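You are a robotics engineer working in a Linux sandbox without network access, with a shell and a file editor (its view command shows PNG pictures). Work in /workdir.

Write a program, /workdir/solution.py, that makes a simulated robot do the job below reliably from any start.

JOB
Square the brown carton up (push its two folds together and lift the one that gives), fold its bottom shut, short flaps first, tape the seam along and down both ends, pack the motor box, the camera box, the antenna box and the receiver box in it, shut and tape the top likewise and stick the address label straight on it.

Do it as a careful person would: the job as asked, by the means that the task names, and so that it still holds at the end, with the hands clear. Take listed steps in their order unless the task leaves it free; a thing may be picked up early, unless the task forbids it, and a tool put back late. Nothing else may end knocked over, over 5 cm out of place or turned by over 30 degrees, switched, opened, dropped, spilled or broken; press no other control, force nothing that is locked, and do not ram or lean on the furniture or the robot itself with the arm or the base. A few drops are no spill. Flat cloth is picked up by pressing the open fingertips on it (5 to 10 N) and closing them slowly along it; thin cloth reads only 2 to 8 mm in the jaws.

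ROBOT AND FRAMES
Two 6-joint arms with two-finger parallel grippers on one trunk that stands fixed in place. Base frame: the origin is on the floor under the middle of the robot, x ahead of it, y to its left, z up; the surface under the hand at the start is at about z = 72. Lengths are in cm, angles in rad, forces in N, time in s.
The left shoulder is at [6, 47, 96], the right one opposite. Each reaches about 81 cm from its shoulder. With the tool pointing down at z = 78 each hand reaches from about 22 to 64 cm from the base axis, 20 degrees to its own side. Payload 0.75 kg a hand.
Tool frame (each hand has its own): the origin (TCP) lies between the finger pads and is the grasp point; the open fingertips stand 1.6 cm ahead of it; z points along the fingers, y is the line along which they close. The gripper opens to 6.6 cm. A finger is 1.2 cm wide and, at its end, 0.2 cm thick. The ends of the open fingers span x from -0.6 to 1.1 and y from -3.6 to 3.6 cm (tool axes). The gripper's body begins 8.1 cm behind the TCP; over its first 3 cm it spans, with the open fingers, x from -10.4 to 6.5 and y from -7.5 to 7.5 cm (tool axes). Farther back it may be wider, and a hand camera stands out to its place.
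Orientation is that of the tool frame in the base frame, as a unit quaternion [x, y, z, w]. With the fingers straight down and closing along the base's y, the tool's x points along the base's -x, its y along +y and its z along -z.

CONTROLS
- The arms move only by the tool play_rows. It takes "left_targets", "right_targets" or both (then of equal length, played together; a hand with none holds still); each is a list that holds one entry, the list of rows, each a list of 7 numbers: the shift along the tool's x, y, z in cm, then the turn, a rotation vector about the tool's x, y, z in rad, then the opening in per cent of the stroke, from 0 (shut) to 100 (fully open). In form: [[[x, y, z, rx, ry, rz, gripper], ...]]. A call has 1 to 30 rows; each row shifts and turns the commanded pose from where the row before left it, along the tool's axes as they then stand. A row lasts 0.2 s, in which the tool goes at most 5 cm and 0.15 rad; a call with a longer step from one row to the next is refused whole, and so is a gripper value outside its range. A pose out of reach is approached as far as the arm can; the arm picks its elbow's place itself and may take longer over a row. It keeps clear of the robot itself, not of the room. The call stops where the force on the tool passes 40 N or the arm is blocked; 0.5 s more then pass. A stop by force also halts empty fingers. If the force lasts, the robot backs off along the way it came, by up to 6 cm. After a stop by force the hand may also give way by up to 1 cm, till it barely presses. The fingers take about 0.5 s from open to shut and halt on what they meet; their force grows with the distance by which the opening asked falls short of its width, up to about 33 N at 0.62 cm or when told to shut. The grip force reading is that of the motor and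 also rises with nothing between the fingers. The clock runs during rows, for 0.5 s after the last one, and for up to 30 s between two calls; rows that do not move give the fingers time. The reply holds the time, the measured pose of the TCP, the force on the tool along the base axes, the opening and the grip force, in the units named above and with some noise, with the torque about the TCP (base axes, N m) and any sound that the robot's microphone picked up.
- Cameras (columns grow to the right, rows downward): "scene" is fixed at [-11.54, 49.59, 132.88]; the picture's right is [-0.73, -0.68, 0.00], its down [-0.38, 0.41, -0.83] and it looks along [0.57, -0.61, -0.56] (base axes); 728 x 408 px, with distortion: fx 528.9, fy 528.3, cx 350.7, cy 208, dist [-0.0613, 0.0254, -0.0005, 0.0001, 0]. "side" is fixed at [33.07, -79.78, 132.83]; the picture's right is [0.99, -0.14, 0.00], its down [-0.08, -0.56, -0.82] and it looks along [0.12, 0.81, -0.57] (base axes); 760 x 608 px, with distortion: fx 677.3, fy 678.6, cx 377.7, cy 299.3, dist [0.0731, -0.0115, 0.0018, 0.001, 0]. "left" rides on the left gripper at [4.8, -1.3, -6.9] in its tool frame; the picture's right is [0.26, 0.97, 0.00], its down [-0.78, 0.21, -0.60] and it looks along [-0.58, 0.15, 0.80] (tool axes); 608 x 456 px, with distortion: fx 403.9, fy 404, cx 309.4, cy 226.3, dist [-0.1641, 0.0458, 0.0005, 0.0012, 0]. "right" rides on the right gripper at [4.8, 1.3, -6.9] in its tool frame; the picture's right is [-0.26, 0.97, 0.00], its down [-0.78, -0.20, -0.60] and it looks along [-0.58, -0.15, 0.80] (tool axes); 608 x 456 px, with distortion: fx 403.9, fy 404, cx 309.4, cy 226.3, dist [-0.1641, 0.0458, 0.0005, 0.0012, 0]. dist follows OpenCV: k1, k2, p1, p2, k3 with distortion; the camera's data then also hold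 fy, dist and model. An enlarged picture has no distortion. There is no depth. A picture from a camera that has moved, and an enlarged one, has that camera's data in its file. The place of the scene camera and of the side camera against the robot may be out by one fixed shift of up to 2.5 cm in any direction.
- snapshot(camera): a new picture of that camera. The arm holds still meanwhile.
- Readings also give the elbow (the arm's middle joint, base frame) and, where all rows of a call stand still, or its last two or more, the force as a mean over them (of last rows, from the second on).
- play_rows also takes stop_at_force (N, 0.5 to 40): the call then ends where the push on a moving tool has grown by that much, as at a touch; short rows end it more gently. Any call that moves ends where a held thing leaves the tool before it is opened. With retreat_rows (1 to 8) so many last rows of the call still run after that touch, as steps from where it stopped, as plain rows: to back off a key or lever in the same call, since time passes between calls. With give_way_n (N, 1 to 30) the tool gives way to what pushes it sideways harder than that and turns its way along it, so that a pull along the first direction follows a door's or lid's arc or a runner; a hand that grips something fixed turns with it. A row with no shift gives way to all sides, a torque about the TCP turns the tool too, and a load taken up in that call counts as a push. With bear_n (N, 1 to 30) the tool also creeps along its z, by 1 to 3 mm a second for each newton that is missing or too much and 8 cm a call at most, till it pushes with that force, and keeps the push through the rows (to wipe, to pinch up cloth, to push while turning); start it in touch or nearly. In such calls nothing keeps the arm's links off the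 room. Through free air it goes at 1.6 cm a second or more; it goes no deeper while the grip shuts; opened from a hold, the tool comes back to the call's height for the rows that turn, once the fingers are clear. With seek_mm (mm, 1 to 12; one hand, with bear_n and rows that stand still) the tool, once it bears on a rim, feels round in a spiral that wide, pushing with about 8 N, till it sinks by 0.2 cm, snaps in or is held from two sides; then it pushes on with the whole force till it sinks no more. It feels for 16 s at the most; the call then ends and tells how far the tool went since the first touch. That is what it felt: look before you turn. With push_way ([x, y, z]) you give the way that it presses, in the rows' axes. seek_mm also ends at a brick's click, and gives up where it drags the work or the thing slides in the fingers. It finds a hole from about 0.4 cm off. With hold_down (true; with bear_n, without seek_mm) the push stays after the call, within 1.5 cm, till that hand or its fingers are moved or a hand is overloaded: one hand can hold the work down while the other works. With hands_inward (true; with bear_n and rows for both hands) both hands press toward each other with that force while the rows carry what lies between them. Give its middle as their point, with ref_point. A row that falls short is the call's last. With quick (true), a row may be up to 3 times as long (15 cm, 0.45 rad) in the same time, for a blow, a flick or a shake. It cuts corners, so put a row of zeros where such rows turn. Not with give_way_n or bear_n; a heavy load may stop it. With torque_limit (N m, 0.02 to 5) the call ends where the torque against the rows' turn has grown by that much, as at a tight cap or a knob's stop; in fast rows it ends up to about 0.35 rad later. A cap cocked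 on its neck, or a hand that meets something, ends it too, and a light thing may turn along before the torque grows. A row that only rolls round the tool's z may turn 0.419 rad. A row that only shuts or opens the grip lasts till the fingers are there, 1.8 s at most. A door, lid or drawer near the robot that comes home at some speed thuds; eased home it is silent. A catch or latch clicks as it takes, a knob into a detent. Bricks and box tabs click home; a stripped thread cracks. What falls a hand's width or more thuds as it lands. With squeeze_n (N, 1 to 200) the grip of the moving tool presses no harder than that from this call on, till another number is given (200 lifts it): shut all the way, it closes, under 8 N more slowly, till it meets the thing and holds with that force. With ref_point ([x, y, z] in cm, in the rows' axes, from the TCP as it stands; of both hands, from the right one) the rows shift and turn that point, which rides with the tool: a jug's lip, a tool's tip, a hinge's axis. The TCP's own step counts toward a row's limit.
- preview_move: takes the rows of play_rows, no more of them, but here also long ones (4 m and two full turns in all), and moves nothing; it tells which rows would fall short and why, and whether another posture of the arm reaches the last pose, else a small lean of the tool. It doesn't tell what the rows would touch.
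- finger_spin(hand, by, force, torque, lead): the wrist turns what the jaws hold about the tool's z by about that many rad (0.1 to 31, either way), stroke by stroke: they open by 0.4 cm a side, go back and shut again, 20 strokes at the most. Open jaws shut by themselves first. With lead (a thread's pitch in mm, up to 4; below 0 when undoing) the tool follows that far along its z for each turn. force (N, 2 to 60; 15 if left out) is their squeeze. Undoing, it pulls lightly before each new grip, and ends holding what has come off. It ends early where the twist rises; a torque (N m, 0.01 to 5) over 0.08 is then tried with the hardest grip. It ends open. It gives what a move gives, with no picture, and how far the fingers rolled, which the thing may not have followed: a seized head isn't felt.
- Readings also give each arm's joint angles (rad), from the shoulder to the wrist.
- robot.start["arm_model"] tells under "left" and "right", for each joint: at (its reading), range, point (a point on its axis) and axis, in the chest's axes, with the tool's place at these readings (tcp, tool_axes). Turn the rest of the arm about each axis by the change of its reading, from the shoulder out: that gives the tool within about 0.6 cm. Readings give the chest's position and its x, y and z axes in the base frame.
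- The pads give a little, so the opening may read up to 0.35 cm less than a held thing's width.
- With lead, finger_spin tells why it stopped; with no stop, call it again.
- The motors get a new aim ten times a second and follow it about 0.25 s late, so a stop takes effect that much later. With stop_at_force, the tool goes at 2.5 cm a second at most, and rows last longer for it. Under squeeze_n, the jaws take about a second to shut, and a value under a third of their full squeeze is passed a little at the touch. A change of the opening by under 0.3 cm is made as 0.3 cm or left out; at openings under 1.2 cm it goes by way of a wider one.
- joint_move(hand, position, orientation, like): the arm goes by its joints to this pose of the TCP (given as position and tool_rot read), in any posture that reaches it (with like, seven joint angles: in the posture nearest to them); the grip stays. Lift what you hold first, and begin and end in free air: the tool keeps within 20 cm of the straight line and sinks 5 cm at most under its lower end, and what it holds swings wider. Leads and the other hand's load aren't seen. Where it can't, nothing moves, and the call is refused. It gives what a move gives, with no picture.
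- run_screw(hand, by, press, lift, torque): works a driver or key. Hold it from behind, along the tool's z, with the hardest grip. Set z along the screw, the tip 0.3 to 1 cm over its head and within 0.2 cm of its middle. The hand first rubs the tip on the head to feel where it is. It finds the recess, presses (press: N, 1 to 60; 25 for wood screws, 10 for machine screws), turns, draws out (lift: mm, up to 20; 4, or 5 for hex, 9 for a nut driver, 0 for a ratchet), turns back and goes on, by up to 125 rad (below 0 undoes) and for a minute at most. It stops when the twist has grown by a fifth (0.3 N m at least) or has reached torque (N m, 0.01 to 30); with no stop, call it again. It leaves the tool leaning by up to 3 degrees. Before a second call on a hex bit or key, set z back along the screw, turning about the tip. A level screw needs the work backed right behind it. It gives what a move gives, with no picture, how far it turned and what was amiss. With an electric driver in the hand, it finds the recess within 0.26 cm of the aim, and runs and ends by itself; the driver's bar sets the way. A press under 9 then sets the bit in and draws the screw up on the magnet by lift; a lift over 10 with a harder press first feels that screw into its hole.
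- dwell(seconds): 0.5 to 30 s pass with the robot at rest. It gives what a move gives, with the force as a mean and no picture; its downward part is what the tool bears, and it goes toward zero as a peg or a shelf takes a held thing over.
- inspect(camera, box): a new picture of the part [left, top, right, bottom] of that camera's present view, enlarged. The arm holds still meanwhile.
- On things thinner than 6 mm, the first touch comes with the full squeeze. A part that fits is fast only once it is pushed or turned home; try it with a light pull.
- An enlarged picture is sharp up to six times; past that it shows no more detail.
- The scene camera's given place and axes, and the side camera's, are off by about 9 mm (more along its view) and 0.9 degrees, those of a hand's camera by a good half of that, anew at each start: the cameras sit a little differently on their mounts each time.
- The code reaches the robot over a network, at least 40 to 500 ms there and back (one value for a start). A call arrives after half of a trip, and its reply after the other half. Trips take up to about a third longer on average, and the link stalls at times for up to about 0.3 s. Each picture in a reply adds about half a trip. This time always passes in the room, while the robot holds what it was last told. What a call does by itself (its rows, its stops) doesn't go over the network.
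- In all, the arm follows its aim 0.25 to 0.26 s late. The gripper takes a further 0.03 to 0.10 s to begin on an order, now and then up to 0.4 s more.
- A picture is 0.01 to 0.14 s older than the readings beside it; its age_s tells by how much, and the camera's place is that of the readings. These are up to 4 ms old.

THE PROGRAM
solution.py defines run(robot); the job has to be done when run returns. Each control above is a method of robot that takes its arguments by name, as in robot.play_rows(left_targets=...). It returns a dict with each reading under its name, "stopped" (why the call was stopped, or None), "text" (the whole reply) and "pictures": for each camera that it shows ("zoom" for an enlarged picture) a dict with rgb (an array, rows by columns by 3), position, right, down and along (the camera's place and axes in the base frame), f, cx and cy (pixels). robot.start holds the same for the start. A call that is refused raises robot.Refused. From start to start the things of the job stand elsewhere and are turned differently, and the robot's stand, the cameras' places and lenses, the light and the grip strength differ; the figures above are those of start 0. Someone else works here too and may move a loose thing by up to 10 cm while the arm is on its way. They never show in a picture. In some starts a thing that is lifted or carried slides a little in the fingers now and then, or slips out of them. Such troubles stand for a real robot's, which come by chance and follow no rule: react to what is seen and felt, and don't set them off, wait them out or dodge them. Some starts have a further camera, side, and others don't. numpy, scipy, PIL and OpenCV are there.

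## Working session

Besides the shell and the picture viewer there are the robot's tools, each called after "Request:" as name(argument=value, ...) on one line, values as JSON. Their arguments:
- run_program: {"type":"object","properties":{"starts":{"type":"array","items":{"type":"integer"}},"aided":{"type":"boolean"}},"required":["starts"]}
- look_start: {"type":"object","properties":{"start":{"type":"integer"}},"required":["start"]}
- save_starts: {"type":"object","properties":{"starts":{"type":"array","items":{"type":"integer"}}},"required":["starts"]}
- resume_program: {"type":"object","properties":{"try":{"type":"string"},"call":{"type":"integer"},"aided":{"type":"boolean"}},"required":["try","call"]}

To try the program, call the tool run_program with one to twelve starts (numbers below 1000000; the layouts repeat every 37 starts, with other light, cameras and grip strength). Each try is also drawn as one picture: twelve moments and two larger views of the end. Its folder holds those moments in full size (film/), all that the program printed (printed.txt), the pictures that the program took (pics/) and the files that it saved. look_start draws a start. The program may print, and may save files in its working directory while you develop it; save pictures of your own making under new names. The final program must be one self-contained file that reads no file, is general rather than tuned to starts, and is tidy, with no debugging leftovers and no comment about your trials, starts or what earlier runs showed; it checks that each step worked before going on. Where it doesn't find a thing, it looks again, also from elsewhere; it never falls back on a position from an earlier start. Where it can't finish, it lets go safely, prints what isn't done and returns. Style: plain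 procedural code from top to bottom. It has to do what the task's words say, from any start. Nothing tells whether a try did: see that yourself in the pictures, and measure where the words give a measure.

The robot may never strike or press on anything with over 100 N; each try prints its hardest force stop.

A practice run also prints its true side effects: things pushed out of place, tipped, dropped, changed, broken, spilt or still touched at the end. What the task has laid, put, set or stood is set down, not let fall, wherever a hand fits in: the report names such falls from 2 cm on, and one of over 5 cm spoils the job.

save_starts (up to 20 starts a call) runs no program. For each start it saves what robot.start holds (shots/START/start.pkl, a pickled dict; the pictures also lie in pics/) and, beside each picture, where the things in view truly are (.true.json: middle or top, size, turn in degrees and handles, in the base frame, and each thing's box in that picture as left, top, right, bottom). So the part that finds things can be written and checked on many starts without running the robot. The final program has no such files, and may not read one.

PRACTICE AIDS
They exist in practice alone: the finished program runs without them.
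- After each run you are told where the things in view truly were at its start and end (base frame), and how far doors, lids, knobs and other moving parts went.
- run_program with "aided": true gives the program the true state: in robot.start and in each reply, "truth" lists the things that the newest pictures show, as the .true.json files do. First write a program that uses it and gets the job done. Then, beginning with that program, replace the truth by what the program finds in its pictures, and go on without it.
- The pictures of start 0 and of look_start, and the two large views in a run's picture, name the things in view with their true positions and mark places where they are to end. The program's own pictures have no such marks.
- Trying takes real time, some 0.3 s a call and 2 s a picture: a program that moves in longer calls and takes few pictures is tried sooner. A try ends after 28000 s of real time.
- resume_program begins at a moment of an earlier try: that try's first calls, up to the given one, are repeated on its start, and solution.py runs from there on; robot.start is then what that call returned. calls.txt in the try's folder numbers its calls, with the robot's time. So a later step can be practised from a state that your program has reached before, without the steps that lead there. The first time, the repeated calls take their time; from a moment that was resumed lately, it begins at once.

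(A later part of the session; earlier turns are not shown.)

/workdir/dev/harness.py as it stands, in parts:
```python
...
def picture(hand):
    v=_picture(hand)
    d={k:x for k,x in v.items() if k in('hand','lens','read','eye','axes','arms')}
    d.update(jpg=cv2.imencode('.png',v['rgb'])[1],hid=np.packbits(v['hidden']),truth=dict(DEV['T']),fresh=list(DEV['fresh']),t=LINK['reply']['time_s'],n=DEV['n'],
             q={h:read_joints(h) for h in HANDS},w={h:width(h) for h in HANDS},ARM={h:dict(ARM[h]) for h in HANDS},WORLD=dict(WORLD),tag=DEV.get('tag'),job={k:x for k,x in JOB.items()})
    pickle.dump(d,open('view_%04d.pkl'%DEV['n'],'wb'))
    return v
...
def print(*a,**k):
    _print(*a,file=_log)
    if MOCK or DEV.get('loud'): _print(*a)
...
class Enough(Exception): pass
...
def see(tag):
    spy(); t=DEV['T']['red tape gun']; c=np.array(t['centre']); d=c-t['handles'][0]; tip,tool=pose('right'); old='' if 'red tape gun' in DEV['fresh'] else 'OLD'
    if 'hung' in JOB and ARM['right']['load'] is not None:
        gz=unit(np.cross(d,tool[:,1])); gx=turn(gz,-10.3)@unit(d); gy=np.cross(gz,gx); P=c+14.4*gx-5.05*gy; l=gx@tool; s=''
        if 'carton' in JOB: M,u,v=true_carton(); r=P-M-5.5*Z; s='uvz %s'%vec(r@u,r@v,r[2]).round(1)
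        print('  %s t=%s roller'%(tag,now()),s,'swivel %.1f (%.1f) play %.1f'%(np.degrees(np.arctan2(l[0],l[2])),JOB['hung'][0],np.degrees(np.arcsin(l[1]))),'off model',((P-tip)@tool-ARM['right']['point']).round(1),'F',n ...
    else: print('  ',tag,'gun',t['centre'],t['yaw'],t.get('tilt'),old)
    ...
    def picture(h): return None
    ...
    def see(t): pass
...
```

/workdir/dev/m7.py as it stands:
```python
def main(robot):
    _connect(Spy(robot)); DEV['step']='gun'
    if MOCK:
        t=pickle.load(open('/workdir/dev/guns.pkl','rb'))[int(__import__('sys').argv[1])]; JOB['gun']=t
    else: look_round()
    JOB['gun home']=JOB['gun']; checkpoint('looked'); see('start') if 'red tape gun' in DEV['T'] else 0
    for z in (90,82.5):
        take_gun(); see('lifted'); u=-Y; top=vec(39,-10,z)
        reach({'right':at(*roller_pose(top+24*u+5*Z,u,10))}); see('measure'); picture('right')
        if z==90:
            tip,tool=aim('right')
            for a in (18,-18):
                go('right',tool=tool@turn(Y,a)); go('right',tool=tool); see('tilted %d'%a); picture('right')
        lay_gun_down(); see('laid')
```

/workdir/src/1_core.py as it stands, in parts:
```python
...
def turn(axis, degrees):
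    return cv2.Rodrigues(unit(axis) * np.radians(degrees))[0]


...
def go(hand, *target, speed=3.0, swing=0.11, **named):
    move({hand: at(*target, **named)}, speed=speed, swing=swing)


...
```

```bash
cd /workdir && python3 - <<'E'
s=open('dev/m7.py').read()
s=s.replace("""                go('right',tool=tool@turn(Y,a)); go('right',tool=tool); see('tilted %d'%a); picture('right')
""","""                try: go('right',tool=tool@turn(Y,a)); go('right',tool=tool); see('tilted %d'%a); picture('right')
                except Trouble as e: print('tilt',a,e)
""")
open('dev/m7.py','w').write(s)
E
dev/mk dev/m7.py; for i in 0 1 2 3 4 5 6 7 8 9 10 11; do python3 dev/mock.py $i 2>&1 | tail -3 | tr '\n' ' '; echo; done; cat dev/harness.py
```

```text
07:32:31
tilt 18 a straight move leaves the arm's reach END gun t 78.4 calls 32 real 1 MOCK OK 32 calls 78.4 s 
tilt 18 a straight move leaves the arm's reach END gun t 71.0 calls 30 real 0 MOCK OK 30 calls 71.0 s 
tilt 18 a straight move leaves the arm's reach END gun t 70.0 calls 30 real 1 MOCK OK 30 calls 70.0 s 
tilt 18 a straight move leaves the arm's reach END gun t 69.2 calls 30 real 0 MOCK OK 30 calls 69.2 s 
tilt 18 a straight move leaves the arm's reach END gun t 74.4 calls 30 real 1 MOCK OK 30 calls 74.4 s 
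tilt 18 a straight move leaves the arm's reach END gun t 69.2 calls 30 real 1 MOCK OK 30 calls 69.2 s 
 END gun t 0.0 calls 0 real 0 MOCK OK 0 calls 0.0 s 
 END gun t 0.0 calls 0 real 0 MOCK OK 0 calls 0.0 s 
 END gun t 0.0 calls 0 real 0 MOCK OK 0 calls 0.0 s 
 END gun t 0.0 calls 0 real 0 MOCK OK 0 calls 0.0 s 
 END gun t 0.0 calls 0 real 0 MOCK OK 0 calls 0.0 s 
 END gun t 0.0 calls 0 real 0 MOCK OK 0 calls 0.0 s 


# ================= development harness
import pickle, time, traceback
np.set_printoptions(precision=2,suppress=True,linewidth=200)
DEV=dict(T={},n=0,views=[],fresh={},t0=time.time())
def _note(r):
    DEV['fresh']={t['name']:t for t in r.get('truth') or []}
    for n,t in DEV['fresh'].items(): DEV['T'][n]=dict(t,at=r.get('time_s',LINK.get('reply',{}).get('time_s',0)))
class Spy:
    def __init__(s,robot): s.robot=robot; s.start=robot.start; s.Refused=robot.Refused; _note(robot.start)
    def __getattr__(s,name):
        f=getattr(s.robot,name)
        def g(**k):
            DEV['n']+=1; r=f(**k); _note(r)
            for l in r.get('text','').split('\n'):
                if l.startswith('heard'): print('     ',r.get('time_s'),l[:90])
            if r.get('stopped'): print('     ',r['time_s'],'STOP',r['stopped'])
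            return r
        return g
_picture=picture
def picture(hand):
    v=_picture(hand)
    d={k:x for k,x in v.items() if k in('hand','lens','read','eye','axes','arms')}
    d.update(jpg=cv2.imencode('.png',v['rgb'])[1],hid=np.packbits(v['hidden']),truth=dict(DEV['T']),fresh=list(DEV['fresh']),t=LINK['reply']['time_s'],n=DEV['n'],
             q={h:read_joints(h) for h in HANDS},w={h:width(h) for h in HANDS},ARM={h:dict(ARM[h]) for h in HANDS},WORLD=dict(WORLD),tag=DEV.get('tag'),job={k:x for k,x in JOB.items()})
    pickle.dump(d,open('view_%04d.pkl'%DEV['n'],'wb'))
    return v
def checkpoint(name):
    pickle.dump(dict(ARM=ARM,WORLD=WORLD,JOB=JOB,reply={k:v for k,v in LINK['reply'].items() if k!='pictures'},n=DEV['n'],T=DEV['T']),open(f'ck_{name}.pkl','wb'))
    print(f'CHECKPOINT {name} call {DEV["n"]} t={LINK["reply"]["time_s"]} real={time.time()-DEV["t0"]:.0f}')
def restore(robot,path):
    c=pickle.load(open('/workdir/runs/'+path,'rb')); WORLD.clear(); ARM.update(c['ARM']); WORLD.update(c['WORLD']); JOB.update(c['JOB']); DEV.update(n=c['n'],T=c['T'])
    LINK.update(robot=Spy(robot),reply=c['reply'],heard=[]); k=JOB.get('carton',{})
    for h in HANDS: ARM[h].setdefault('holds',None)
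    d=max(norm(np.subtract(robot.start[h+'_position'],c['reply'][h+'_position'])) for h in HANDS)
    if d>1: raise SystemExit('REPLAY DIVERGED %.1f'%d)
    if 'short' in k: k.update(left=k['short'],right=k.pop('short'),near=k['long'],far=k.pop('long'))
def show(tag,*hs):
    r=LINK['reply']
    for h in hs or HANDS:
        p=pose(h)[0]; print(f"   {tag} t={r['time_s']} {h[0]} p={p.round(1)} p-aim={p-aim(h)[0]} lag={(lag(h)*1000).round().astype(int)} F={np.round(r[h+'_contact_force'])} w={width(h)}")
def spy(cam='scene'):
    LINK['robot'].snapshot(camera=cam)
def angles():
    T=DEV['T']; ab={'left':'L','right':'R','front':'F','back':'B','bottom':'b','top':'t','wall':'W','flap':''}; now=LINK['reply']['time_s']
    c=T.get('brown carton',{})
    print('   carton',c.get('centre'),c.get('yaw'),c.get('tilt'),' '.join(''.join(ab[w] for w in n.split()[2:])+('=%g' if t['at']>=now-0.5 else '~%g')%t['now'] for n,t in sorted(T.items()) if 'now' in t and n.startswith('brown') and ('top' if JOB['carton']['under'] else 'bottom') in n))
def now(): return LINK['reply']['time_s']
def _watch(fn,key,truth,period,off=lambda t:0,dyaw=0):
    f=globals()[fn]
    def g(*a):
        t0=time.process_time(); ok=f(*a); k=key or a[0]; t=DEV['T'].get(truth or k)
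        if not ok: print('    ',now(),fn,k,'NOT FOUND q=%.2f'%DEV.get('q',9))
        elif t: print('    ',now(),k,'err',(JOB[k][0]-t['centre']-off(t))[:2].round(1),'yaw %.1f'%wrap(JOB[k][1]-t['yaw']-dyaw,90 if k=='motor box' else period),'q=%.2f'%DEV.get('q',9),'cpu %.1f'%(time.process_time()-t0),'' if (truth or k) in DEV['fresh'] else '(old)')
        return ok
    globals()[fn]=g
_fit=fit
def fit(*a,**k):
    r=_fit(*a,**k); DEV['q']=r[1]; return r
_watch('find_box',None,None,180); _watch('find_flat_carton','flat carton','brown carton',360,lambda t:7.6*heading(t['yaw']))
_watch('find_label','label','address label',360,dyaw=90); _watch('find_gun','gun','red tape gun',360)
_fc=find_carton
def find_carton(*a):
    t0=time.process_time(); ok=_fc(*a); c=JOB['carton']; t=DEV['T'].get('brown carton'); m,ax=carton_frame(c); e=''
    if t and 'brown carton' in DEV['fresh']:
        fronts=[m+sg*(BREADTH/2-0.18)*(ax@heading(c['shear'])) for sg in(1,-1)]; e=min((f-t['centre'] for f in fronts),key=norm).round(1); e=f"err {e} yaw {wrap(c['yaw']-t['yaw'],180):.1f}"
    print('    ',now(),'carton','' if ok else 'NOT FOUND',' '.join('%s %.1f'%(k,c[k]) for k in('x','y','yaw')),*('%s%.0f'%(k[0].upper(),c[k]) for k in a[0]),e,'q=%.2f cpu %.1f'%(DEV['q'],time.process_time()-t0)); return ok
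MOCK=__import__('os').getcwd()=='/tmp/mock'
_print=print; _log=open('log.txt','w',buffering=1); DEV.update(depth=0,seen={},skip=None,troubles=[],stop=None,ck=None)
def print(*a,**k):
    _print(*a,file=_log)
    if MOCK or DEV.get('loud'): _print(*a)
_run,_attempt,_connect=run,attempt,connect
class Enough(Exception): pass
def attempt(step,*a):
    if DEV['depth'] or step is let_go: return _attempt(_noting(step),*a) if step is not let_go else _attempt(step,*a)
    n=step.__name__; DEV['seen'][n]=DEV['seen'].get(n,0)+1; tag=n+str(DEV['seen'][n])
    if DEV['skip']:
        if DEV['skip']!=tag and not (n=='park_box' and DEV['skip'].startswith(n)): return
        DEV['skip']=None; restore(LINK['robot'].robot,DEV['ck'])
    elif DEV['stop']==tag: raise Enough()
    else: checkpoint(tag)
    DEV['depth']+=1; DEV['step']=tag
    try: return _attempt(_noting(step),*a)
    finally:
        DEV['depth']-=1
        if 'carton' in JOB and not MOCK: angles()
def _noting(step):
    def f(*a):
        try: return step(*a)
        except (Trouble,LINK['robot'].Refused) as e:
            tb=traceback.extract_tb(e.__traceback__); DEV['troubles'].append('%s@%d %s: %s'%(DEV['step'],DEV['n'],'>'.join(x.name for x in tb[2:5]),str(e)[:60]))
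            print('TROUBLE',now(),'call',DEV['n'],' > '.join('%s:%d'%(x.name,x.lineno) for x in tb[1:]),e)
            if not MOCK: spy(); show('at')
            raise
    f.__name__=step.__name__; return f
def connect(robot):
    if DEV['ck']: restore(robot,DEV['ck'])
    else: _connect(Spy(robot))
def whole(robot,ck=None,stop=None):
    DEV.update(ck=ck,skip=ck and ck.split('/ck_')[1][:-4],stop=stop); _run(robot); checkpoint('end')
def run(robot):
    try: main(robot)
    except Enough: checkpoint(DEV['stop'])
    except Exception:
        e=traceback.format_exc(); print(e); _print(e[-500:])
    _print('END',DEV.get('step'),'t',LINK['reply']['time_s'],'calls',DEV['n'],'real %.0f'%(time.time()-DEV['t0']),*['\n '+t for t in DEV['troubles'][:6]])
if __import__('os').getcwd()=='/tmp/mock':
    def locate(name,find,hands,point,far,line=None):
        postures={hand: ARM[hand]["q"] if hand in hands or busy(hand) else REST for hand in HANDS}
        for hand in hands:
            q,eye=viewpoint(hand,point,far,postures[OTHER[hand]],[],line)
            if q is None: print('MOCK: no viewpoint',name,hand)
            else: postures[hand]=q
        travel({hand: (q, OPEN) for hand, q in postures.items() if not busy(hand)})
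        if name=='carton' and JOB.get('carton',{}).get('shear',0)>80: set_carton(shear=90)
        return []
    def settle(*a,**k): pass
    def learn(hand): pass
    def spy(cam=0): pass
    def angles(): pass
    def check_hold(*a): pass
def true_carton():
    t=DEV['T']['brown carton']; c=JOB['carton']; m,ax=carton_frame(c); yaw=c['yaw']+wrap(t['yaw']-c['yaw'],180); u=heading(yaw); v=np.cross(Z,u)
    return min((np.array(t['centre'])+sg*7.65*v for sg in(1,-1)),key=lambda p:norm(p-m)),u,v
def see(tag):
    spy(); t=DEV['T']['red tape gun']; c=np.array(t['centre']); d=c-t['handles'][0]; tip,tool=pose('right'); old='' if 'red tape gun' in DEV['fresh'] else 'OLD'
    if 'hung' in JOB and ARM['right']['load'] is not None:
        gz=unit(np.cross(d,tool[:,1])); gx=turn(gz,-10.3)@unit(d); gy=np.cross(gz,gx); P=c+14.4*gx-5.05*gy; l=gx@tool; s=''
        if 'carton' in JOB: M,u,v=true_carton(); r=P-M-5.5*Z; s='uvz %s'%vec(r@u,r@v,r[2]).round(1)
        print('  %s t=%s roller'%(tag,now()),s,'swivel %.1f (%.1f) play %.1f'%(np.degrees(np.arctan2(l[0],l[2])),JOB['hung'][0],np.degrees(np.arcsin(l[1]))),'off model',((P-tip)@tool-ARM['right']['point']).round(1),'F',np.round(LINK['reply']['right_contact_force']),'w',width('right'),old)
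    else: print('  ',tag,'gun',t['centre'],t['yaw'],t.get('tilt'),old)
def tapes():
    for n,t in DEV['T'].items():
        if 'tape' in n and n!='red tape gun': print('   TAPE',{k:x for k,x in t.items() if k!='box'})
if __import__('os').getcwd()=='/tmp/mock':
    def find_gun(*a): return True
    def find_box(*a): return True
    def find_label(*a): return True
    def picture(h): return None
    def measure_gun(): note_gun(-9,0)
    def check_gun(): pass
    def see(t): pass
    def pose(hand): return aim(hand)
def log():
    if __import__('os').getcwd()=='/tmp/mock': return
    spy(); M,u,v=true_carton(); print('   M',M,'yaw %.0f'%bearing(u),'tilt',DEV['T']['brown carton']['tilt'],*[f"{h[0]} uvz={((pose(h)[0]-M)@np.column_stack([u,v,Z])).round(1)} err={(pose(h)[0]-aim(h)[0]).round(1)}" for h in HANDS])
def gunlog(tag):
    if __import__('os').getcwd()=='/tmp/mock': return
    spy(); t=DEV['T']['red tape gun']; tip,tool=pose('right'); print('  ',tag,'handle in tool',((np.array(t['handles'][0])-tip)@tool).round(1),'centre',((np.array(t['centre'])-tip)@tool).round(1),'c',t['centre'],'yaw',t['yaw'],'tilt',t.get('tilt'),'w',width('right'),'err',(tip-aim('right')[0]).round(1),'F',np.round(LINK['reply']['right_contact_force']),'' if 'red tape gun' in DEV['fresh'] else 'OLD')
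def boxes():
    if __import__('os').getcwd()=='/tmp/mock': return
    M,u,v=true_carton()
    for n in BOXES:
        t=DEV['T'][n]; print('   ',n,((np.array(t['centre'])-M)@np.column_stack([u,v,Z])+(0,0,M[2]-BOXES[n][1][2]/2)).round(1),'yaw %.0f'%wrap(t['yaw']-bearing(u),180),'tilt',t.get('tilt'),'' if n in DEV['fresh'] else 'OLD',end=';')
    print()
def lab(tag):
    if __import__('os').getcwd()=='/tmp/mock': return
    spy(); t=DEV['T']['address label']; M,u,v=true_carton(); ax=np.column_stack([u,v,Z])
    print('   label',tag,((np.array(t['centre'])-M)@ax).round(1),'askew %.0f'%wrap(t['yaw']+90-bearing(u),180),'tilt',t.get('tilt'),t.get('foot_top_z'),'left tip',((pose('left')[0]-M)@ax).round(1),'M',M.round(1),'' if 'address label' in DEV['fresh'] else 'OLD')
if __import__('os').getcwd()=='/tmp/mock':
    def sees_laid_label(slope): JOB["laid"]=label_place(JOB["pinch"][0]),0; return True
    def agreement(*a): return 1,1
def twlog(tag,plan):
    if __import__('os').getcwd()=='/tmp/mock': return
    spy(); t=DEV['T']['brown carton']; u=heading(t['yaw']); d=lambda f:f('left')[0]-f('right')[0]; m=lambda f:(f('left')[0]+f('right')[0])/2
    print('   tw',tag,'plan %.1f'%plan,'true-plan %.1f'%wrap(t['yaw']-plan,180),'hands-aim %.1f'%wrap(bearing(d(pose))-bearing(d(aim))),'span %.1f'%(norm(d(pose))-norm(d(aim))),'mid err',(m(pose)-m(aim)).round(1),'mid',m(pose).round(1),'true',(t['centre']+7.65*np.cross(u,Z)).round(1))
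```

```bash
cd /workdir && cat src/2_sight.py src/3_things.py src/4_find.py
```

```text
# ---------------------------------------------------------------- pictures

LENS = {hand: vec(4.76, 1.26 * SIDE[hand], -8.52) for hand in HANDS}
GAZE = {hand: unit(vec(-0.58, -0.15 * SIDE[hand], 0.8)) for hand in HANDS}


def picture(hand):
    """A picture of a hand's camera without distortion, with the readings that belong to it."""
    shot = LINK["robot"].snapshot(camera=hand)["pictures"][hand]
    lens = np.array([[shot["f"], 0, shot["cx"]], [0, shot.get("fy", shot["f"]), shot["cy"]], [0, 0, 1]])
    rgb = cv2.undistort(shot["rgb"], lens, np.asarray(shot.get("dist", np.zeros(5)), float))
    axes = Rotation.from_matrix(np.column_stack([shot["right"], shot["down"], shot["along"]])).as_matrix()
    view = dict(hand=hand, rgb=rgb, lens=lens, read=(read_joints(hand), np.asarray(shot["position"], float), axes),
                arms={arm: (read_joints(arm), width(arm)) for arm in HANDS})
    place(view, ARM[hand]["offset"], ARM[hand]["mount"])
    hide_arms(view, 14 if "white" in ARM[hand] else 30)
    return view


def hide_arms(view, margin):
    parts = [body(hand, q + ARM[hand]["offset"], opening) for hand, (q, opening) in view["arms"].items()]
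    own = HANDS.index(view["hand"])
    view["hidden"] = cover(view, parts[own][:2] + parts[own][7:], margin) | cover(view, parts[1 - own], margin // 2)


def place(view, offset, mount):
    """Work out where the camera truly was, given the joints' offsets and the error of its mount."""
    q, eye, axes = view["read"]
    read_tip, read_tool = forward(view["hand"], q)
    tip, tool = forward(view["hand"], q + offset)
    view["eye"] = tip + tool @ (read_tool.T @ (eye - read_tip) + mount[:3])
    view["axes"] = tool @ read_tool.T @ axes @ cv2.Rodrigues(mount[3:])[0]


def project(view, points):
    seen = (points - view["eye"]) @ view["axes"]
    return (seen / np.maximum(seen[..., 2:], 0.5)) @ view["lens"][:2].T


def rays(view, pixels):
    return np.column_stack([pixels, np.ones(len(pixels))]) @ np.linalg.inv(view["lens"]).T @ view["axes"].T


def cover(view, shapes, margin=0, scale=1.0):
    """A mask of the pixels that convex sets of points cover."""
    mask = np.zeros([round(side * scale) for side in view["rgb"].shape[:2]], np.uint8)
    for points in shapes:
        points = points[(points - view["eye"]) @ view["axes"][:, 2] > 0.5]
        if len(points) > 2:
            pixels = np.clip((project(view, points) + 0.5) * scale - 0.5, -4000, 4000)
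            cv2.fillConvexPoly(mask, cv2.convexHull(np.round(pixels * 8).astype(np.int32)), 1, shift=3)
    return cv2.dilate(mask, np.ones((2 * margin + 1,) * 2, np.uint8)) > 0 if margin else mask > 0


# ---------------------------------------------------------------- calibration

def landmarks(view):
    grey = cv2.resize(cv2.cvtColor(view["rgb"], cv2.COLOR_RGB2GRAY), None, fx=2, fy=2, interpolation=cv2.INTER_CUBIC)
    mask = cv2.resize((~view["hidden"]).astype(np.uint8), grey.shape[::-1], interpolation=cv2.INTER_NEAREST)
    marks, looks = cv2.SIFT_create(1500, contrastThreshold=0.02).detectAndCompute(grey, mask)
    if len(marks) < 2:
        return np.zeros((0, 3)), None
    pixels = (np.array([mark.pt for mark in marks]) - 0.75) / 2
    return rays(view, pixels) @ view["axes"], looks


def crossing(eyes0, rays0, eyes1, rays1):
    """Where pairs of rays come nearest, and by what angle they miss each other."""
    rays0, rays1 = (r / np.linalg.norm(r, axis=1, keepdims=True) for r in (rays0, rays1))
    base, normal = eyes1 - eyes0, np.cross(rays0, rays1)
    square = (normal**2).sum(1) + 1e-9
    depth = (np.cross(base, rays1) * normal).sum(1) / square
    spread = np.sqrt((np.cross(base, rays0)**2).sum(1) + (np.cross(base, rays1)**2).sum(1))
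    return eyes0 + rays0 * depth[:, None], (base * normal).sum(1) / spread


def pair_landmarks(views):
    """Rows of (first view, second view, ray in the first, ray in the second) for landmarks seen twice."""
    marks, pairs = [landmarks(view) for view in views], []
    for i, j in itertools.combinations(range(len(views)), 2):
        if marks[i][1] is None or marks[j][1] is None or norm(views[i]["eye"] - views[j]["eye"]) < 3:
            continue
        alike = np.array([(a.queryIdx, a.trainIdx) for a, b in cv2.BFMatcher().knnMatch(marks[i][1], marks[j][1], k=2)
                          if a.distance < 0.72 * b.distance], int).reshape(-1, 2)
        first, second = marks[i][0][alike[:, 0]], marks[j][0][alike[:, 1]]
        points, miss = crossing(views[i]["eye"], first @ views[i]["axes"].T, views[j]["eye"], second @ views[j]["axes"].T)
        likely = (np.abs(miss) < 0.14) & (np.abs(points[:, 2] - TABLE - 10) < 35) & (points[:, 0] > 10)
        if likely.sum() >= 10:
            first, second = first[likely], second[likely]
            fits = cv2.findEssentialMat(first[:, :2], second[:, :2], np.eye(3), cv2.RANSAC, 0.999, 0.003)[1]
            if fits is not None and fits.sum() >= 10:
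                kept = np.flatnonzero(fits)
                pairs += [(i, j, *first[k], *second[k]) for k in kept[::1 + len(kept) // 120]]
    return np.array(pairs).reshape(-1, 8)


def calibrate(views):
    """Find the joints' offsets and the cameras' mount errors that make all views agree.

    Returns the landmarks' places, or None where the pictures do not settle it.
    """
    pairs = pair_landmarks(views)
    if len(pairs) < 150:
        return None
    i, j = pairs[:, :2].astype(int).T
    usual = np.tile(np.r_[np.radians([0.7, 0.7, 0.9, 2.5, 2.5, 2.5]), [0.5] * 3, [0.009] * 3], 2)

    def cross(x):
        for view in views:
            errors = (x * usual).reshape(2, 2, 6)[HANDS.index(view["hand"])]
            place(view, *errors)
        eyes, axes = (np.array([view[key] for view in views]) for key in ("eye", "axes"))
        return crossing(eyes[i], np.einsum("nij,nj->ni", axes[i], pairs[:, 2:5]), eyes[j], np.einsum("nij,nj->ni", axes[j], pairs[:, 5:]))

    x = np.zeros(24)
    for noise in (0.05, 0.02, 0.008, 0.004, 0.002, 0.0015):
        def misfit(x):
            miss = cross(x)[1] / noise
            return np.r_[np.sign(miss) * np.sqrt(np.log1p(miss**2)), x]
        x = least_squares(misfit, x, method="lm", max_nfev=150).x
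    points, miss = cross(x)
    good = np.abs(miss) < 0.003
    if good.mean() < 0.6:
        return None
    for hand, (offset, mount) in zip(HANDS, (x * usual).reshape(2, 2, 6)):
        ARM[hand]["q"] = ARM[hand]["q"] + offset - ARM[hand]["offset"]
        ARM[hand].update(offset=offset, mount=mount)
    for view in views:
        hide_arms(view, 14)
    for hand in HANDS:
        shades = np.vstack([shade(view)[~view["hidden"][::2, ::2]] for view in views if view["hand"] == hand])
        ARM[hand]["white"] = np.median(shades[(shades[:, 2] > 70) & (np.hypot(*shades.T[:2]) < 0.25)], axis=0)
    return points[good]


# ---------------------------------------------------------------- matching shapes to colours

# hue, its spread either way (degrees) and the least strength, in the plane of log(red/green) and log(blue/green)
COLOURS = dict(brown=(-55, 16, 0.23), orange=(-57, 22, 0.3), red=(-4, 20, 0.17), yellow=(-81, 14, 0.28),
               green=(-147, 26, 0.13), blue=(130, 30, 0.28))


def shade(view):
    """A half-size picture of log(red/green), log(blue/green) and brightness."""
    red, green, blue = cv2.split(cv2.resize(view["rgb"].astype(np.float32), None, fx=0.5, fy=0.5, interpolation=cv2.INTER_AREA) + 5)
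    return np.dstack([np.log(red / green), np.log(blue / green), (red + green + blue) / 3])


def filled(likeness):
    """A colour's map with the print and glare filled in that lie between its patches."""
    _, patches, stats, _ = cv2.connectedComponentsWithStats((likeness > 0.2).astype(np.uint8))
    mask = (patches > 0) & (stats[patches, cv2.CC_STAT_AREA] >= 5)
    count, groups = cv2.connectedComponents(cv2.dilate(mask.astype(np.uint8), np.ones((21, 21), np.uint8)))
    inside = np.full(likeness.shape, -1, np.float32)
    for group in range(1, count):
        cv2.fillConvexPoly(inside, cv2.convexHull(np.argwhere(mask & (groups == group))[:, ::-1].astype(np.int32)), 0.6)
    return np.maximum(likeness, inside)


def solid(likeness):
    """A colour's map with everything filled in that it encloses."""
    outlines, _ = cv2.findContours((likeness > 0).astype(np.uint8), cv2.RETR_EXTERNAL, cv2.CHAIN_APPROX_SIMPLE)
    inside = cv2.drawContours(np.zeros(likeness.shape, np.uint8), outlines, -1, 1, cv2.FILLED)
    return np.where(cv2.erode(inside, np.ones((3, 3), np.uint8)), 1, likeness)


def tint(view, colour):
    """From -1 to 1, how much each pixel of the half-size picture has a colour; 0 where an arm hides it."""
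    if colour not in view:
        white = ARM[view["hand"]]["white"]
        a, b, light = np.moveaxis(shade(view) - white * (1, 1, 0), -1, 0)
        strength = np.hypot(a, b)
        if colour.endswith(" box"):
            likeness = filled(tint(view, colour[:-4]))
        elif colour == "carton":
            likeness = solid(tint(view, "brown"))
        elif colour in COLOURS:
            hue, spread, least = COLOURS[colour]
            off = np.abs(wrap(np.degrees(np.arctan2(b, a)) - hue))
            likeness = np.minimum.reduce([(spread - off) / 5, (strength / least - 1) * 3, (light - 16) / 5])
        elif colour == "white":
            likeness = np.minimum((light / white[2] - 0.85) * 5, (0.19 - strength) * 15)
        else:
            likeness = np.minimum((0.68 - light / white[2]) * 8, (0.4 - strength) * 10)
        view[colour] = (np.clip(likeness, -1, 1) * ~view["hidden"][::2, ::2]).astype(np.float32)
    return view[colour]


def agreement(views, layers):
    """The sum of the tints under coloured shapes, listed from front to back, and the number of pixels that show."""
    total = count = 0
    for view in views:
        free = ~view["hidden"][::2, ::2]
        for colour, shapes in layers:
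            mask = cover(view, shapes, scale=0.5) & free
            total, count, free = total + tint(view, colour)[mask].sum(), count + np.count_nonzero(mask), free & ~mask
    return total, count


def fit(views, model, guesses, steps, bonus=0.0):
    """The values for which a model's shapes best cover their colours, and their mean tint there.

    The bonus makes up for print and glare, which leave parts of a thing without its colour.
    """
    guesses, steps = np.atleast_2d(guesses).astype(float), np.diag(steps)
    views = [view for view in views if agreement([view], model(*guesses[0]))[1] > 40]

    def misfit(x):
        total, count = agreement(views, model(*x @ steps))
        return -total - bonus * count

    def improve(x, size):
        simplex = x + np.vstack([0 * x, size * np.eye(len(x))])
        return minimize(misfit, x, method="Nelder-Mead", options=dict(initial_simplex=simplex, xatol=0.04, fatol=np.inf, maxfev=250)).x

    best = min((improve(x, 1) for x in guesses @ np.linalg.inv(steps)), key=misfit)
    best = improve(improve(best, -0.6), 0.25) @ steps
    total, count = agreement(views, model(*best))
    return best, total / (count + 100)


def in_view(views, parts):
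    """Whether the pictures between them show most of the corners of some blocks."""
    points = np.vstack([corners(part) for part in parts])
    shown = np.zeros(len(points), bool)
    for view in views:
        columns, rows = np.clip(project(view, points) + 1, 0, np.add(view["hidden"].shape[::-1], 1)).astype(int).T
        shown |= ~np.pad(view["hidden"], 1, constant_values=True)[rows, columns]
    return shown.mean() >= 0.7


def spot(views, height, patches, middle, radius, yaws):
    """Search the plane at a height for a pattern of coloured rectangles (colour, x, y, length, width, weight).

    Returns x, y and yaw of the best place within a radius of the middle.
    """
    cell, rim = 0.5, int(max(np.hypot(abs(x) + length / 2, abs(y) + wide / 2) for _, x, y, length, wide, _ in patches) * 2) + 1
    line = np.arange(-int(radius / cell) - rim, int(radius / cell) + rim + 1) * cell
    ground = np.stack(np.meshgrid(middle[0] + line, middle[1] + line, [height], indexing="ij"), -1)[:, :, 0]
    pixels = [((project(view, ground) - 0.5) / 2).astype(np.float32) for view in views]
    maps = {}
    for colour in {patch[0] for patch in patches}:
        layers = [cv2.remap(tint(view, colour), where, None, cv2.INTER_LINEAR) for view, where in zip(views, pixels)]
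        maps[colour] = sum(layers) / (sum(np.abs(layer) for layer in layers) + 0.5)
    near = np.stack(np.meshgrid(*[np.arange(-rim, rim + 1) * cell] * 2, indexing="ij"), -1)
    outside = np.hypot(*np.meshgrid(line, line)) > radius
    found = []
    for yaw in yaws:
        local, score = near @ turn(Z, yaw)[:2, :2], 0
        for colour, x, y, length, wide, weight in patches:
            inside = (np.abs(local - (x, y)) < (length / 2, wide / 2)).all(-1).astype(np.float32)
            score = score + weight * cv2.filter2D(maps[colour], -1, inside / inside.sum())
        i, j = np.unravel_index(np.argmax(score - 99 * outside), outside.shape)
        found.append((score[i, j], *ground[i, j, :2], yaw))
    return np.array(max(found)[1:])


# ---------------------------------------------------------------- the things

BOXES = {"motor box": ("blue box", (5.2, 5.2, 4.0)), "camera box": ("yellow box", (5.6, 4.4, 3.6)),
         "antenna box": ("green box", (9.2, 3.8, 2.8)), "receiver box": ("red box", (6.6, 4.4, 2.4))}
LENGTH, BREADTH, HEIGHT, CARD, TOP = 22.74, 15.66, 10.1, 0.36, 5.3
SHORT_FLAP, LONG_FLAP = 6.84, 7.6
FLAPS = ("near", "right", "far", "left")
UNFOLDED = dict.fromkeys((*FLAPS, "under"), 0)
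LABEL_HEIGHT, GUN_HEIGHT = 79.5, 74.9
CIRCLE = np.array([heading(angle) for angle in range(0, 360, 20)])


def placed(x, y, z, yaw, parts):
    """Blocks given as (middle, size) in a thing's own axes, put in the base frame."""
    axes = turn(Z, yaw)
    return [block(vec(x, y, z) + axes @ middle, axes, size) for middle, size in parts]


def find_box(name, views, middle, radius):
    """Look for a box within a radius of a point on the surface that it stands on."""
    colour, size = BOXES[name]

    def parts(x, y, yaw):
        return placed(x, y, middle[2], yaw, [(Z * size[2] / 2, size)])

    guess = spot(views, middle[2] + size[2] - 0.5, [(colour, 0, 0, *size[:2], 1), (colour, 0, 0, size[0] + 5, size[1] + 5, -1)],
                 middle, radius, range(0, 180, 10))
    guesses = [guess + (0, 0, more) for more in (0, 45, 90, 135)]
    found, quality = fit(views, lambda *x: [(colour, [corners(part) for part in parts(*x)])], guesses, (0.6, 0.6, 10), 0.3)
    if quality < 0.2 or not in_view(views, parts(*found)):
        return False
    WORLD[name], JOB[name] = parts(*found), (vec(*found[:2], middle[2]), found[2])
    return True


def flat_carton(x, y, yaw):
    return placed(x, y, TABLE, yaw, [((0, 0, 0.45), (36.3, HEIGHT, 0.9)), ((-3.7, 0, 0.2), (28.9, HEIGHT + 2 * SHORT_FLAP, 0.4)),
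                                     ((-7.4, 0, 0.2), (21.5, HEIGHT + 2 * LONG_FLAP, 0.4)),
                                     ((7.4, 0, 1.1), (21.5, HEIGHT + 2 * LONG_FLAP, 0.4))])


def find_flat_carton(views, middle, radius):
    guess = spot(views, TABLE + 0.7, [("brown", 0, 0, 36, 25, 1), ("brown", 0, 0, 42, 31, -0.5)], middle, radius, range(-160, -19, 5))
    found, quality = fit(views, lambda *x: [("brown", [corners(part) for part in flat_carton(*x)])], guess, (1, 1, 3))
    if quality < 0.75 or not in_view(views, flat_carton(*found)):
        return False
    WORLD["carton"], JOB["flat carton"] = flat_carton(*found), (vec(*found[:2], TABLE), found[2])
    return True


def carton_frame(carton):
    """The middle of the carton and its axes: along the seam, across it, and toward the flaps that are worked on."""
    u, place = heading(carton["yaw"]), vec(carton["x"], carton["y"], TABLE)
    if carton["lying"]:
        return place + BREADTH / 2 * (cos(carton["shear"]) * u + sin(carton["shear"]) * Z), np.column_stack([u, Z, np.cross(u, Z)])
    return place + Z * (HEIGHT / 2 + (0.2 if carton["under"] else LONG_FLAP)), turn(Z, carton["yaw"])


def carton_faces(carton):
    """The walls and flaps as quadrangles; a flap's angle is 0 in line with its wall and 90 when shut."""
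    slant = heading(carton["shear"]) * BREADTH / 2
    folds = [X * LENGTH / 2 * a + slant * b for a, b in ((-1, -1), (1, -1), (1, 1), (-1, 1), (-1, -1))]
    faces = []
    for a, b, depth, flap in zip(folds, folds[1:], (LONG_FLAP, SHORT_FLAP) * 2, FLAPS):
        along = unit(b - a)
        inward = vec(-along[1], along[0], 0)
        faces.append([a - Z * HEIGHT / 2, b - Z * HEIGHT / 2, b + Z * HEIGHT / 2, a + Z * HEIGHT / 2])
        for way, angle in ((Z, carton[flap]), (-Z, carton["under"])):
            hinge = way * (HEIGHT / 2 + 0.4 * max(sin(angle), 0))
            rim = hinge + depth * (way * cos(angle) + inward * sin(angle))
            faces.append([a + 0.5 * along + hinge, b - 0.5 * along + hinge, b - 0.5 * along + rim, a + 0.5 * along + rim])
    middle, axes = carton_frame(carton)
    return middle + np.array(faces) @ axes.T


def set_carton(**changes):
    """Note what is known of the carton, and keep the arms clear of it."""
    carton = JOB["carton"] = {**JOB.get("carton", {}), **changes}
    axes = turn(Z, carton["yaw"])
    local = carton_faces(carton).reshape(-1, 3) @ axes
    WORLD["carton"] = [block(axes @ (local.min(0) + local.max(0)) / 2, axes, np.ptp(local, axis=0))]


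def find_carton(free, views, radius):
    """Fit the squared carton's place, and the angles named in `free`, to the pictures."""
    names = [name for name in ("x", "y", "yaw", *free) if name not in FLAPS]
    carton, steps = dict(JOB["carton"]), (1.5, 1.5, 5, 12)[:len(names)]

    def model(*values, **changes):
        faces = carton_faces({**carton, **dict(zip(names, values)), **changes})
        return [("carton", [*faces, faces[::3].reshape(-1, 3)])]

    guess = vec(*[carton[name] for name in names])
    around = [guess + np.pad((*heading(way)[:2] * radius * 0.6, yaw), (0, len(names) - 3)) for way in (0, 90, 180, 270) for yaw in (-30, 30)]
    for guesses in (guess, around):
        found, quality = fit(views, model, guesses, steps)
        flaps = [flap for flap in FLAPS if flap in free]
        for flap in flaps * 2:
            expected = JOB["carton"][flap]
            carton[flap] = max(expected + np.arange(-180, 181, 6), key=lambda angle: -1e9 if not -95 < angle < 100 else
                               agreement(views, model(*found, **{flap: angle}))[0] - 2 * abs(angle - expected))
            found, quality = fit(views, model, found, np.divide(steps, 2)) if flap == flaps[-1] else (found, quality)
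        if quality > 0.77:
            set_carton(**{**carton, **dict(zip(names, found))})
            return in_view(views, WORLD["carton"])
    return False


def find_label(views, middle, radius, least=0.45):
    """Look for the label on its feeder; its yaw points toward the feeder."""
    def parts(x, y, yaw):
        return placed(x, y, LABEL_HEIGHT, yaw, [((0, 0, 0), (9, 6, 0.05)), ((4.15, 0, -3.75), (10.9, 11.7, 7.5))])

    patches = [("white", 1.5, 0, 6, 6, 1.5), ("dark", 7.2, 0, 5, 11.5, 1), ("dark", 2, 4.5, 6, 2.6, 0.5), ("dark", 2, -4.5, 6, 2.6, 0.5)]
    guess = spot(views, LABEL_HEIGHT, patches, middle, radius, range(-50, 51, 5))
    found, quality = fit(views, lambda *x: [(colour, [corners(part)]) for colour, part in zip(("white", "dark"), parts(*x))],
                         guess, (0.6, 0.6, 4))
    if quality < least or not in_view(views, parts(*found)[:1]):
        return False
    WORLD["label"], WORLD["feeder"] = parts(*found)[:1], placed(*found[:2], LABEL_HEIGHT, found[2], [((3.8, 0, -3.75), (12, 11.8, 7.5))])
    JOB["label"] = vec(*found[:2], LABEL_HEIGHT), found[2]
    return True


def gun_layers(origin, axes):
    """The tape gun's coloured parts, seen from the side of its red hub; its x runs from the handle to the roller."""
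    def drum(radius, low, high):
        return origin + np.vstack([vec(3.85, 1, z) + radius * CIRCLE for z in (low, high)]) @ axes.T

    handle = corners(block(origin + axes @ vec(-8.55, -1.6, 0), axes, (12.6, 2.1, 3.4)))
    return [("red", [drum(3.55, 2.4, 2.5), handle]), ("orange", [drum(5.4, -2.4, 2.4)])]


def gun_parts(origin, axes):
    parts = [((-8.5, -1.6, 0), (12.8, 2.2, 3.6)), ((3.85, 1, 0), (10.7, 6, 5.8)), ((3.85, 1, 0), (6, 10.7, 5.8)), ((11.4, -3.2, 0), (8.6, 6.1, 5.8))]
    return [block(origin + axes @ middle, axes, size) for middle, size in parts]


def find_gun(views, middle, radius):
    patches = [("red", 3.85, 1, 5, 5, 1), ("red", -8.5, -1.6, 12, 2, 1), ("orange", 3.85, 1, 11, 11, 1.5), ("red", -8.5, -1.6, 14, 7, -1)]
    guess = spot(views, TABLE + 5, patches, middle, radius, range(-60, 61, 5))
    (x, y, yaw), quality = fit(views, lambda x, y, yaw: gun_layers(vec(x, y, GUN_HEIGHT), turn(Z, yaw)), guess, (0.6, 0.6, 3), 0.2)
    parts = gun_parts(vec(x, y, GUN_HEIGHT), turn(Z, yaw))
    if quality < (0.4 if radius > 5 else 0.1) or not in_view(views, parts[:2]):
        return False
    WORLD["gun"], JOB["gun"] = parts, (vec(x, y, GUN_HEIGHT), yaw)
    return True


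def find_leaflet(points):
    """The tall leaflet at the back, as a block behind the leaning plane that holds the most landmarks."""
    points = np.array([point for point in points if point[0] > 55 and abs(point[1] + 15) < 45 and gap(point[None]) > 1.8]).reshape(-1, 3)
    planes = []
    for yaw in range(-40, 41, 2):
        depths = points @ turn(Z, yaw) @ turn(Y, 20) @ X
        planes += [(np.sum(np.abs(depths - depth) < 0.6), yaw, depth) for depth in depths[::10]]
    count, yaw, depth = max(planes, default=(0, 0, 0))
    if count < 40:
        return block((80, -15, TABLE), np.eye(3), (36, 70, 56))
    axes = turn(Z, yaw) @ turn(Y, 20)
    local = points @ axes
    left = np.percentile(local[np.abs(local[:, 0] - depth) < 0.6, 1], 95) + 3
    foot = (TABLE - depth * axes[2, 0]) / axes[2, 2]
    return block(axes @ vec(depth + 10, left - 23, foot + 13), axes, (20, 46, 32))


# ---------------------------------------------------------------- looking

SIGHT = {hand: frame(vec(-0.43, -0.12 * SIDE[hand], 0.9), Y) for hand in HANDS}
SURVEY = {
    "left": [(0.78, 0.15, 1.3, 0.42, 1.1, 1.03), (0.77, 0.53, 0.82, 0.11, 1.68, 0.44), (0.65, 0.6, 1.08, 0.06, 1.23, -0.9),
             (0.86, 0.19, 1.18, -0.58, 1.79, -1.64), (0.99, 0.34, 1.65, -1.13, 1.08, -0.97), (0.91, 0.19, 1.77, -0.53, 0.74, -0.89),
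             (-0.03, 0.02, 1.83, 0.98, 1.67, 0.28), (-0.45, 0.14, 2.23, 1.61, 1.62, 0.32)],
    "right": [(0.82, 0.2, 1.48, -0.1, 1.56, 1.27), (0.21, 0.03, 1.75, 0.89, 1.37, 1.0), (-0.14, 0.06, 1.6, 1.15, 1.26, 1.27),
              (-0.36, 0.51, 1.62, 1.42, 1.83, 0.97), (-0.44, 0.07, 1.52, 0.26, 2.0, -0.37), (0.16, 0.02, 2.07, 0.86, 1.04, -0.89),
              (0.74, 0.12, 1.47, -0.1, 1.21, -0.61), (0.64, 0.59, 0.84, 0.22, 1.54, -0.29)]}


def viewpoint(hand, point, far, around, used, line):
    """The nearest free posture from which a hand's camera sees a point, not close to the places used before.

    Where a line is given, the camera looks along it from its own end if it can.
    """
    options = []
    for slope, azimuth, roll in itertools.product((48, 60, 72), range(0, 360, 30), range(0, 360, 30)):
        eye = point + far * (cos(slope) * heading(azimuth) + sin(slope) * Z)
        tool = frame(point - eye, heading(roll + 15)) @ SIGHT[hand].T
        q = inverse(hand, eye - tool @ LENS[hand], tool)
        if q is not None and ease(hand, q) > 0.2 and abs(q[3]) < 2 and all(norm(eye - other) > far / 2 for other in used):
            askew = 0.01 * abs(slope - 60) if line is None else 0.05 * slope + 0.04 * abs(wrap(azimuth - bearing(SIDE[hand] * line)))
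            options.append((effort(q, ARM[hand]["q"]) + askew, eye, q))
    other_arm = cKDTree(np.vstack(body(OTHER[hand], around, OPEN)))
    for _, eye, q in sorted(options, key=lambda option: option[0]):
        sight = np.linspace(point, eye, 12)
        if (room(hand, q, OPEN) > 3 and other_arm.query(np.vstack(body(hand, q, OPEN) + [sight[4:]]))[0].min() > 5.5
                and gap(sight[2:], ("carton", "gun")) > 1):
            return q, eye
    return None, None


def locate(name, find, hands, point, far, line=None):
    """Look at a point with some hands' cameras till `find` makes out the thing, each time from elsewhere and farther off."""
    used, views = [], []
    for more in (0, 6, 14, 20):
        postures = {hand: ARM[hand]["q"] if hand in hands or busy(hand) else REST for hand in HANDS}
        ready = []
        for hand in hands:
            q, eye = viewpoint(hand, point, far + more, postures[OTHER[hand]], used, line)
            if q is not None:
                postures[hand], ready, used = q, ready + [hand], used + [eye]
        travel({hand: (q, OPEN) for hand, q in postures.items() if not busy(hand)})
        views = [view for view in views if view["hand"] not in ready] + [picture(hand) for hand in ready]
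        if views and find(views, 12 + more):
            return views
    raise Trouble(f"the {name} is not to be seen")


def look_round():
    """Calibrate the arms from pictures all round the table and find the things in them."""
    WORLD["unseen"] = [block((50, 0, TABLE), np.eye(3), (80, 200, 22)), block((80, 0, TABLE), np.eye(3), (36, 200, 56))]
    views = []
    for order in (1, -1):
        for postures in list(zip(*SURVEY.values()))[::order]:
            travel({hand: (np.array(q) - (0, 0.1 * (order < 0), 0, 0, 0, 0), OPEN) for hand, q in zip(HANDS, postures)})
            views += [picture(hand) for hand in HANDS]
        points = calibrate(views)
        if points is not None:
            break
    else:
        raise Trouble("the pictures do not show enough to calibrate the arms")
    searches = {"label": (find_label, "left", vec(55, 16, LABEL_HEIGHT), 22), "gun": (find_gun, "right", vec(50, -55, TABLE), 22),
                "flat carton": (find_flat_carton, "right", vec(44, -22, TABLE), 22)}
    searches.update({name: (partial(find_box, name), "left", vec(43, 12, TABLE), 32) for name in BOXES})
    for name, (find, hand, middle, radius) in searches.items():
        if not find(views, middle, radius):
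            locate(name, lambda views, _: find(views, middle, radius), [hand], middle, 42)
    del WORLD["unseen"]
    WORLD["leaflet"] = [find_leaflet(points)]
```

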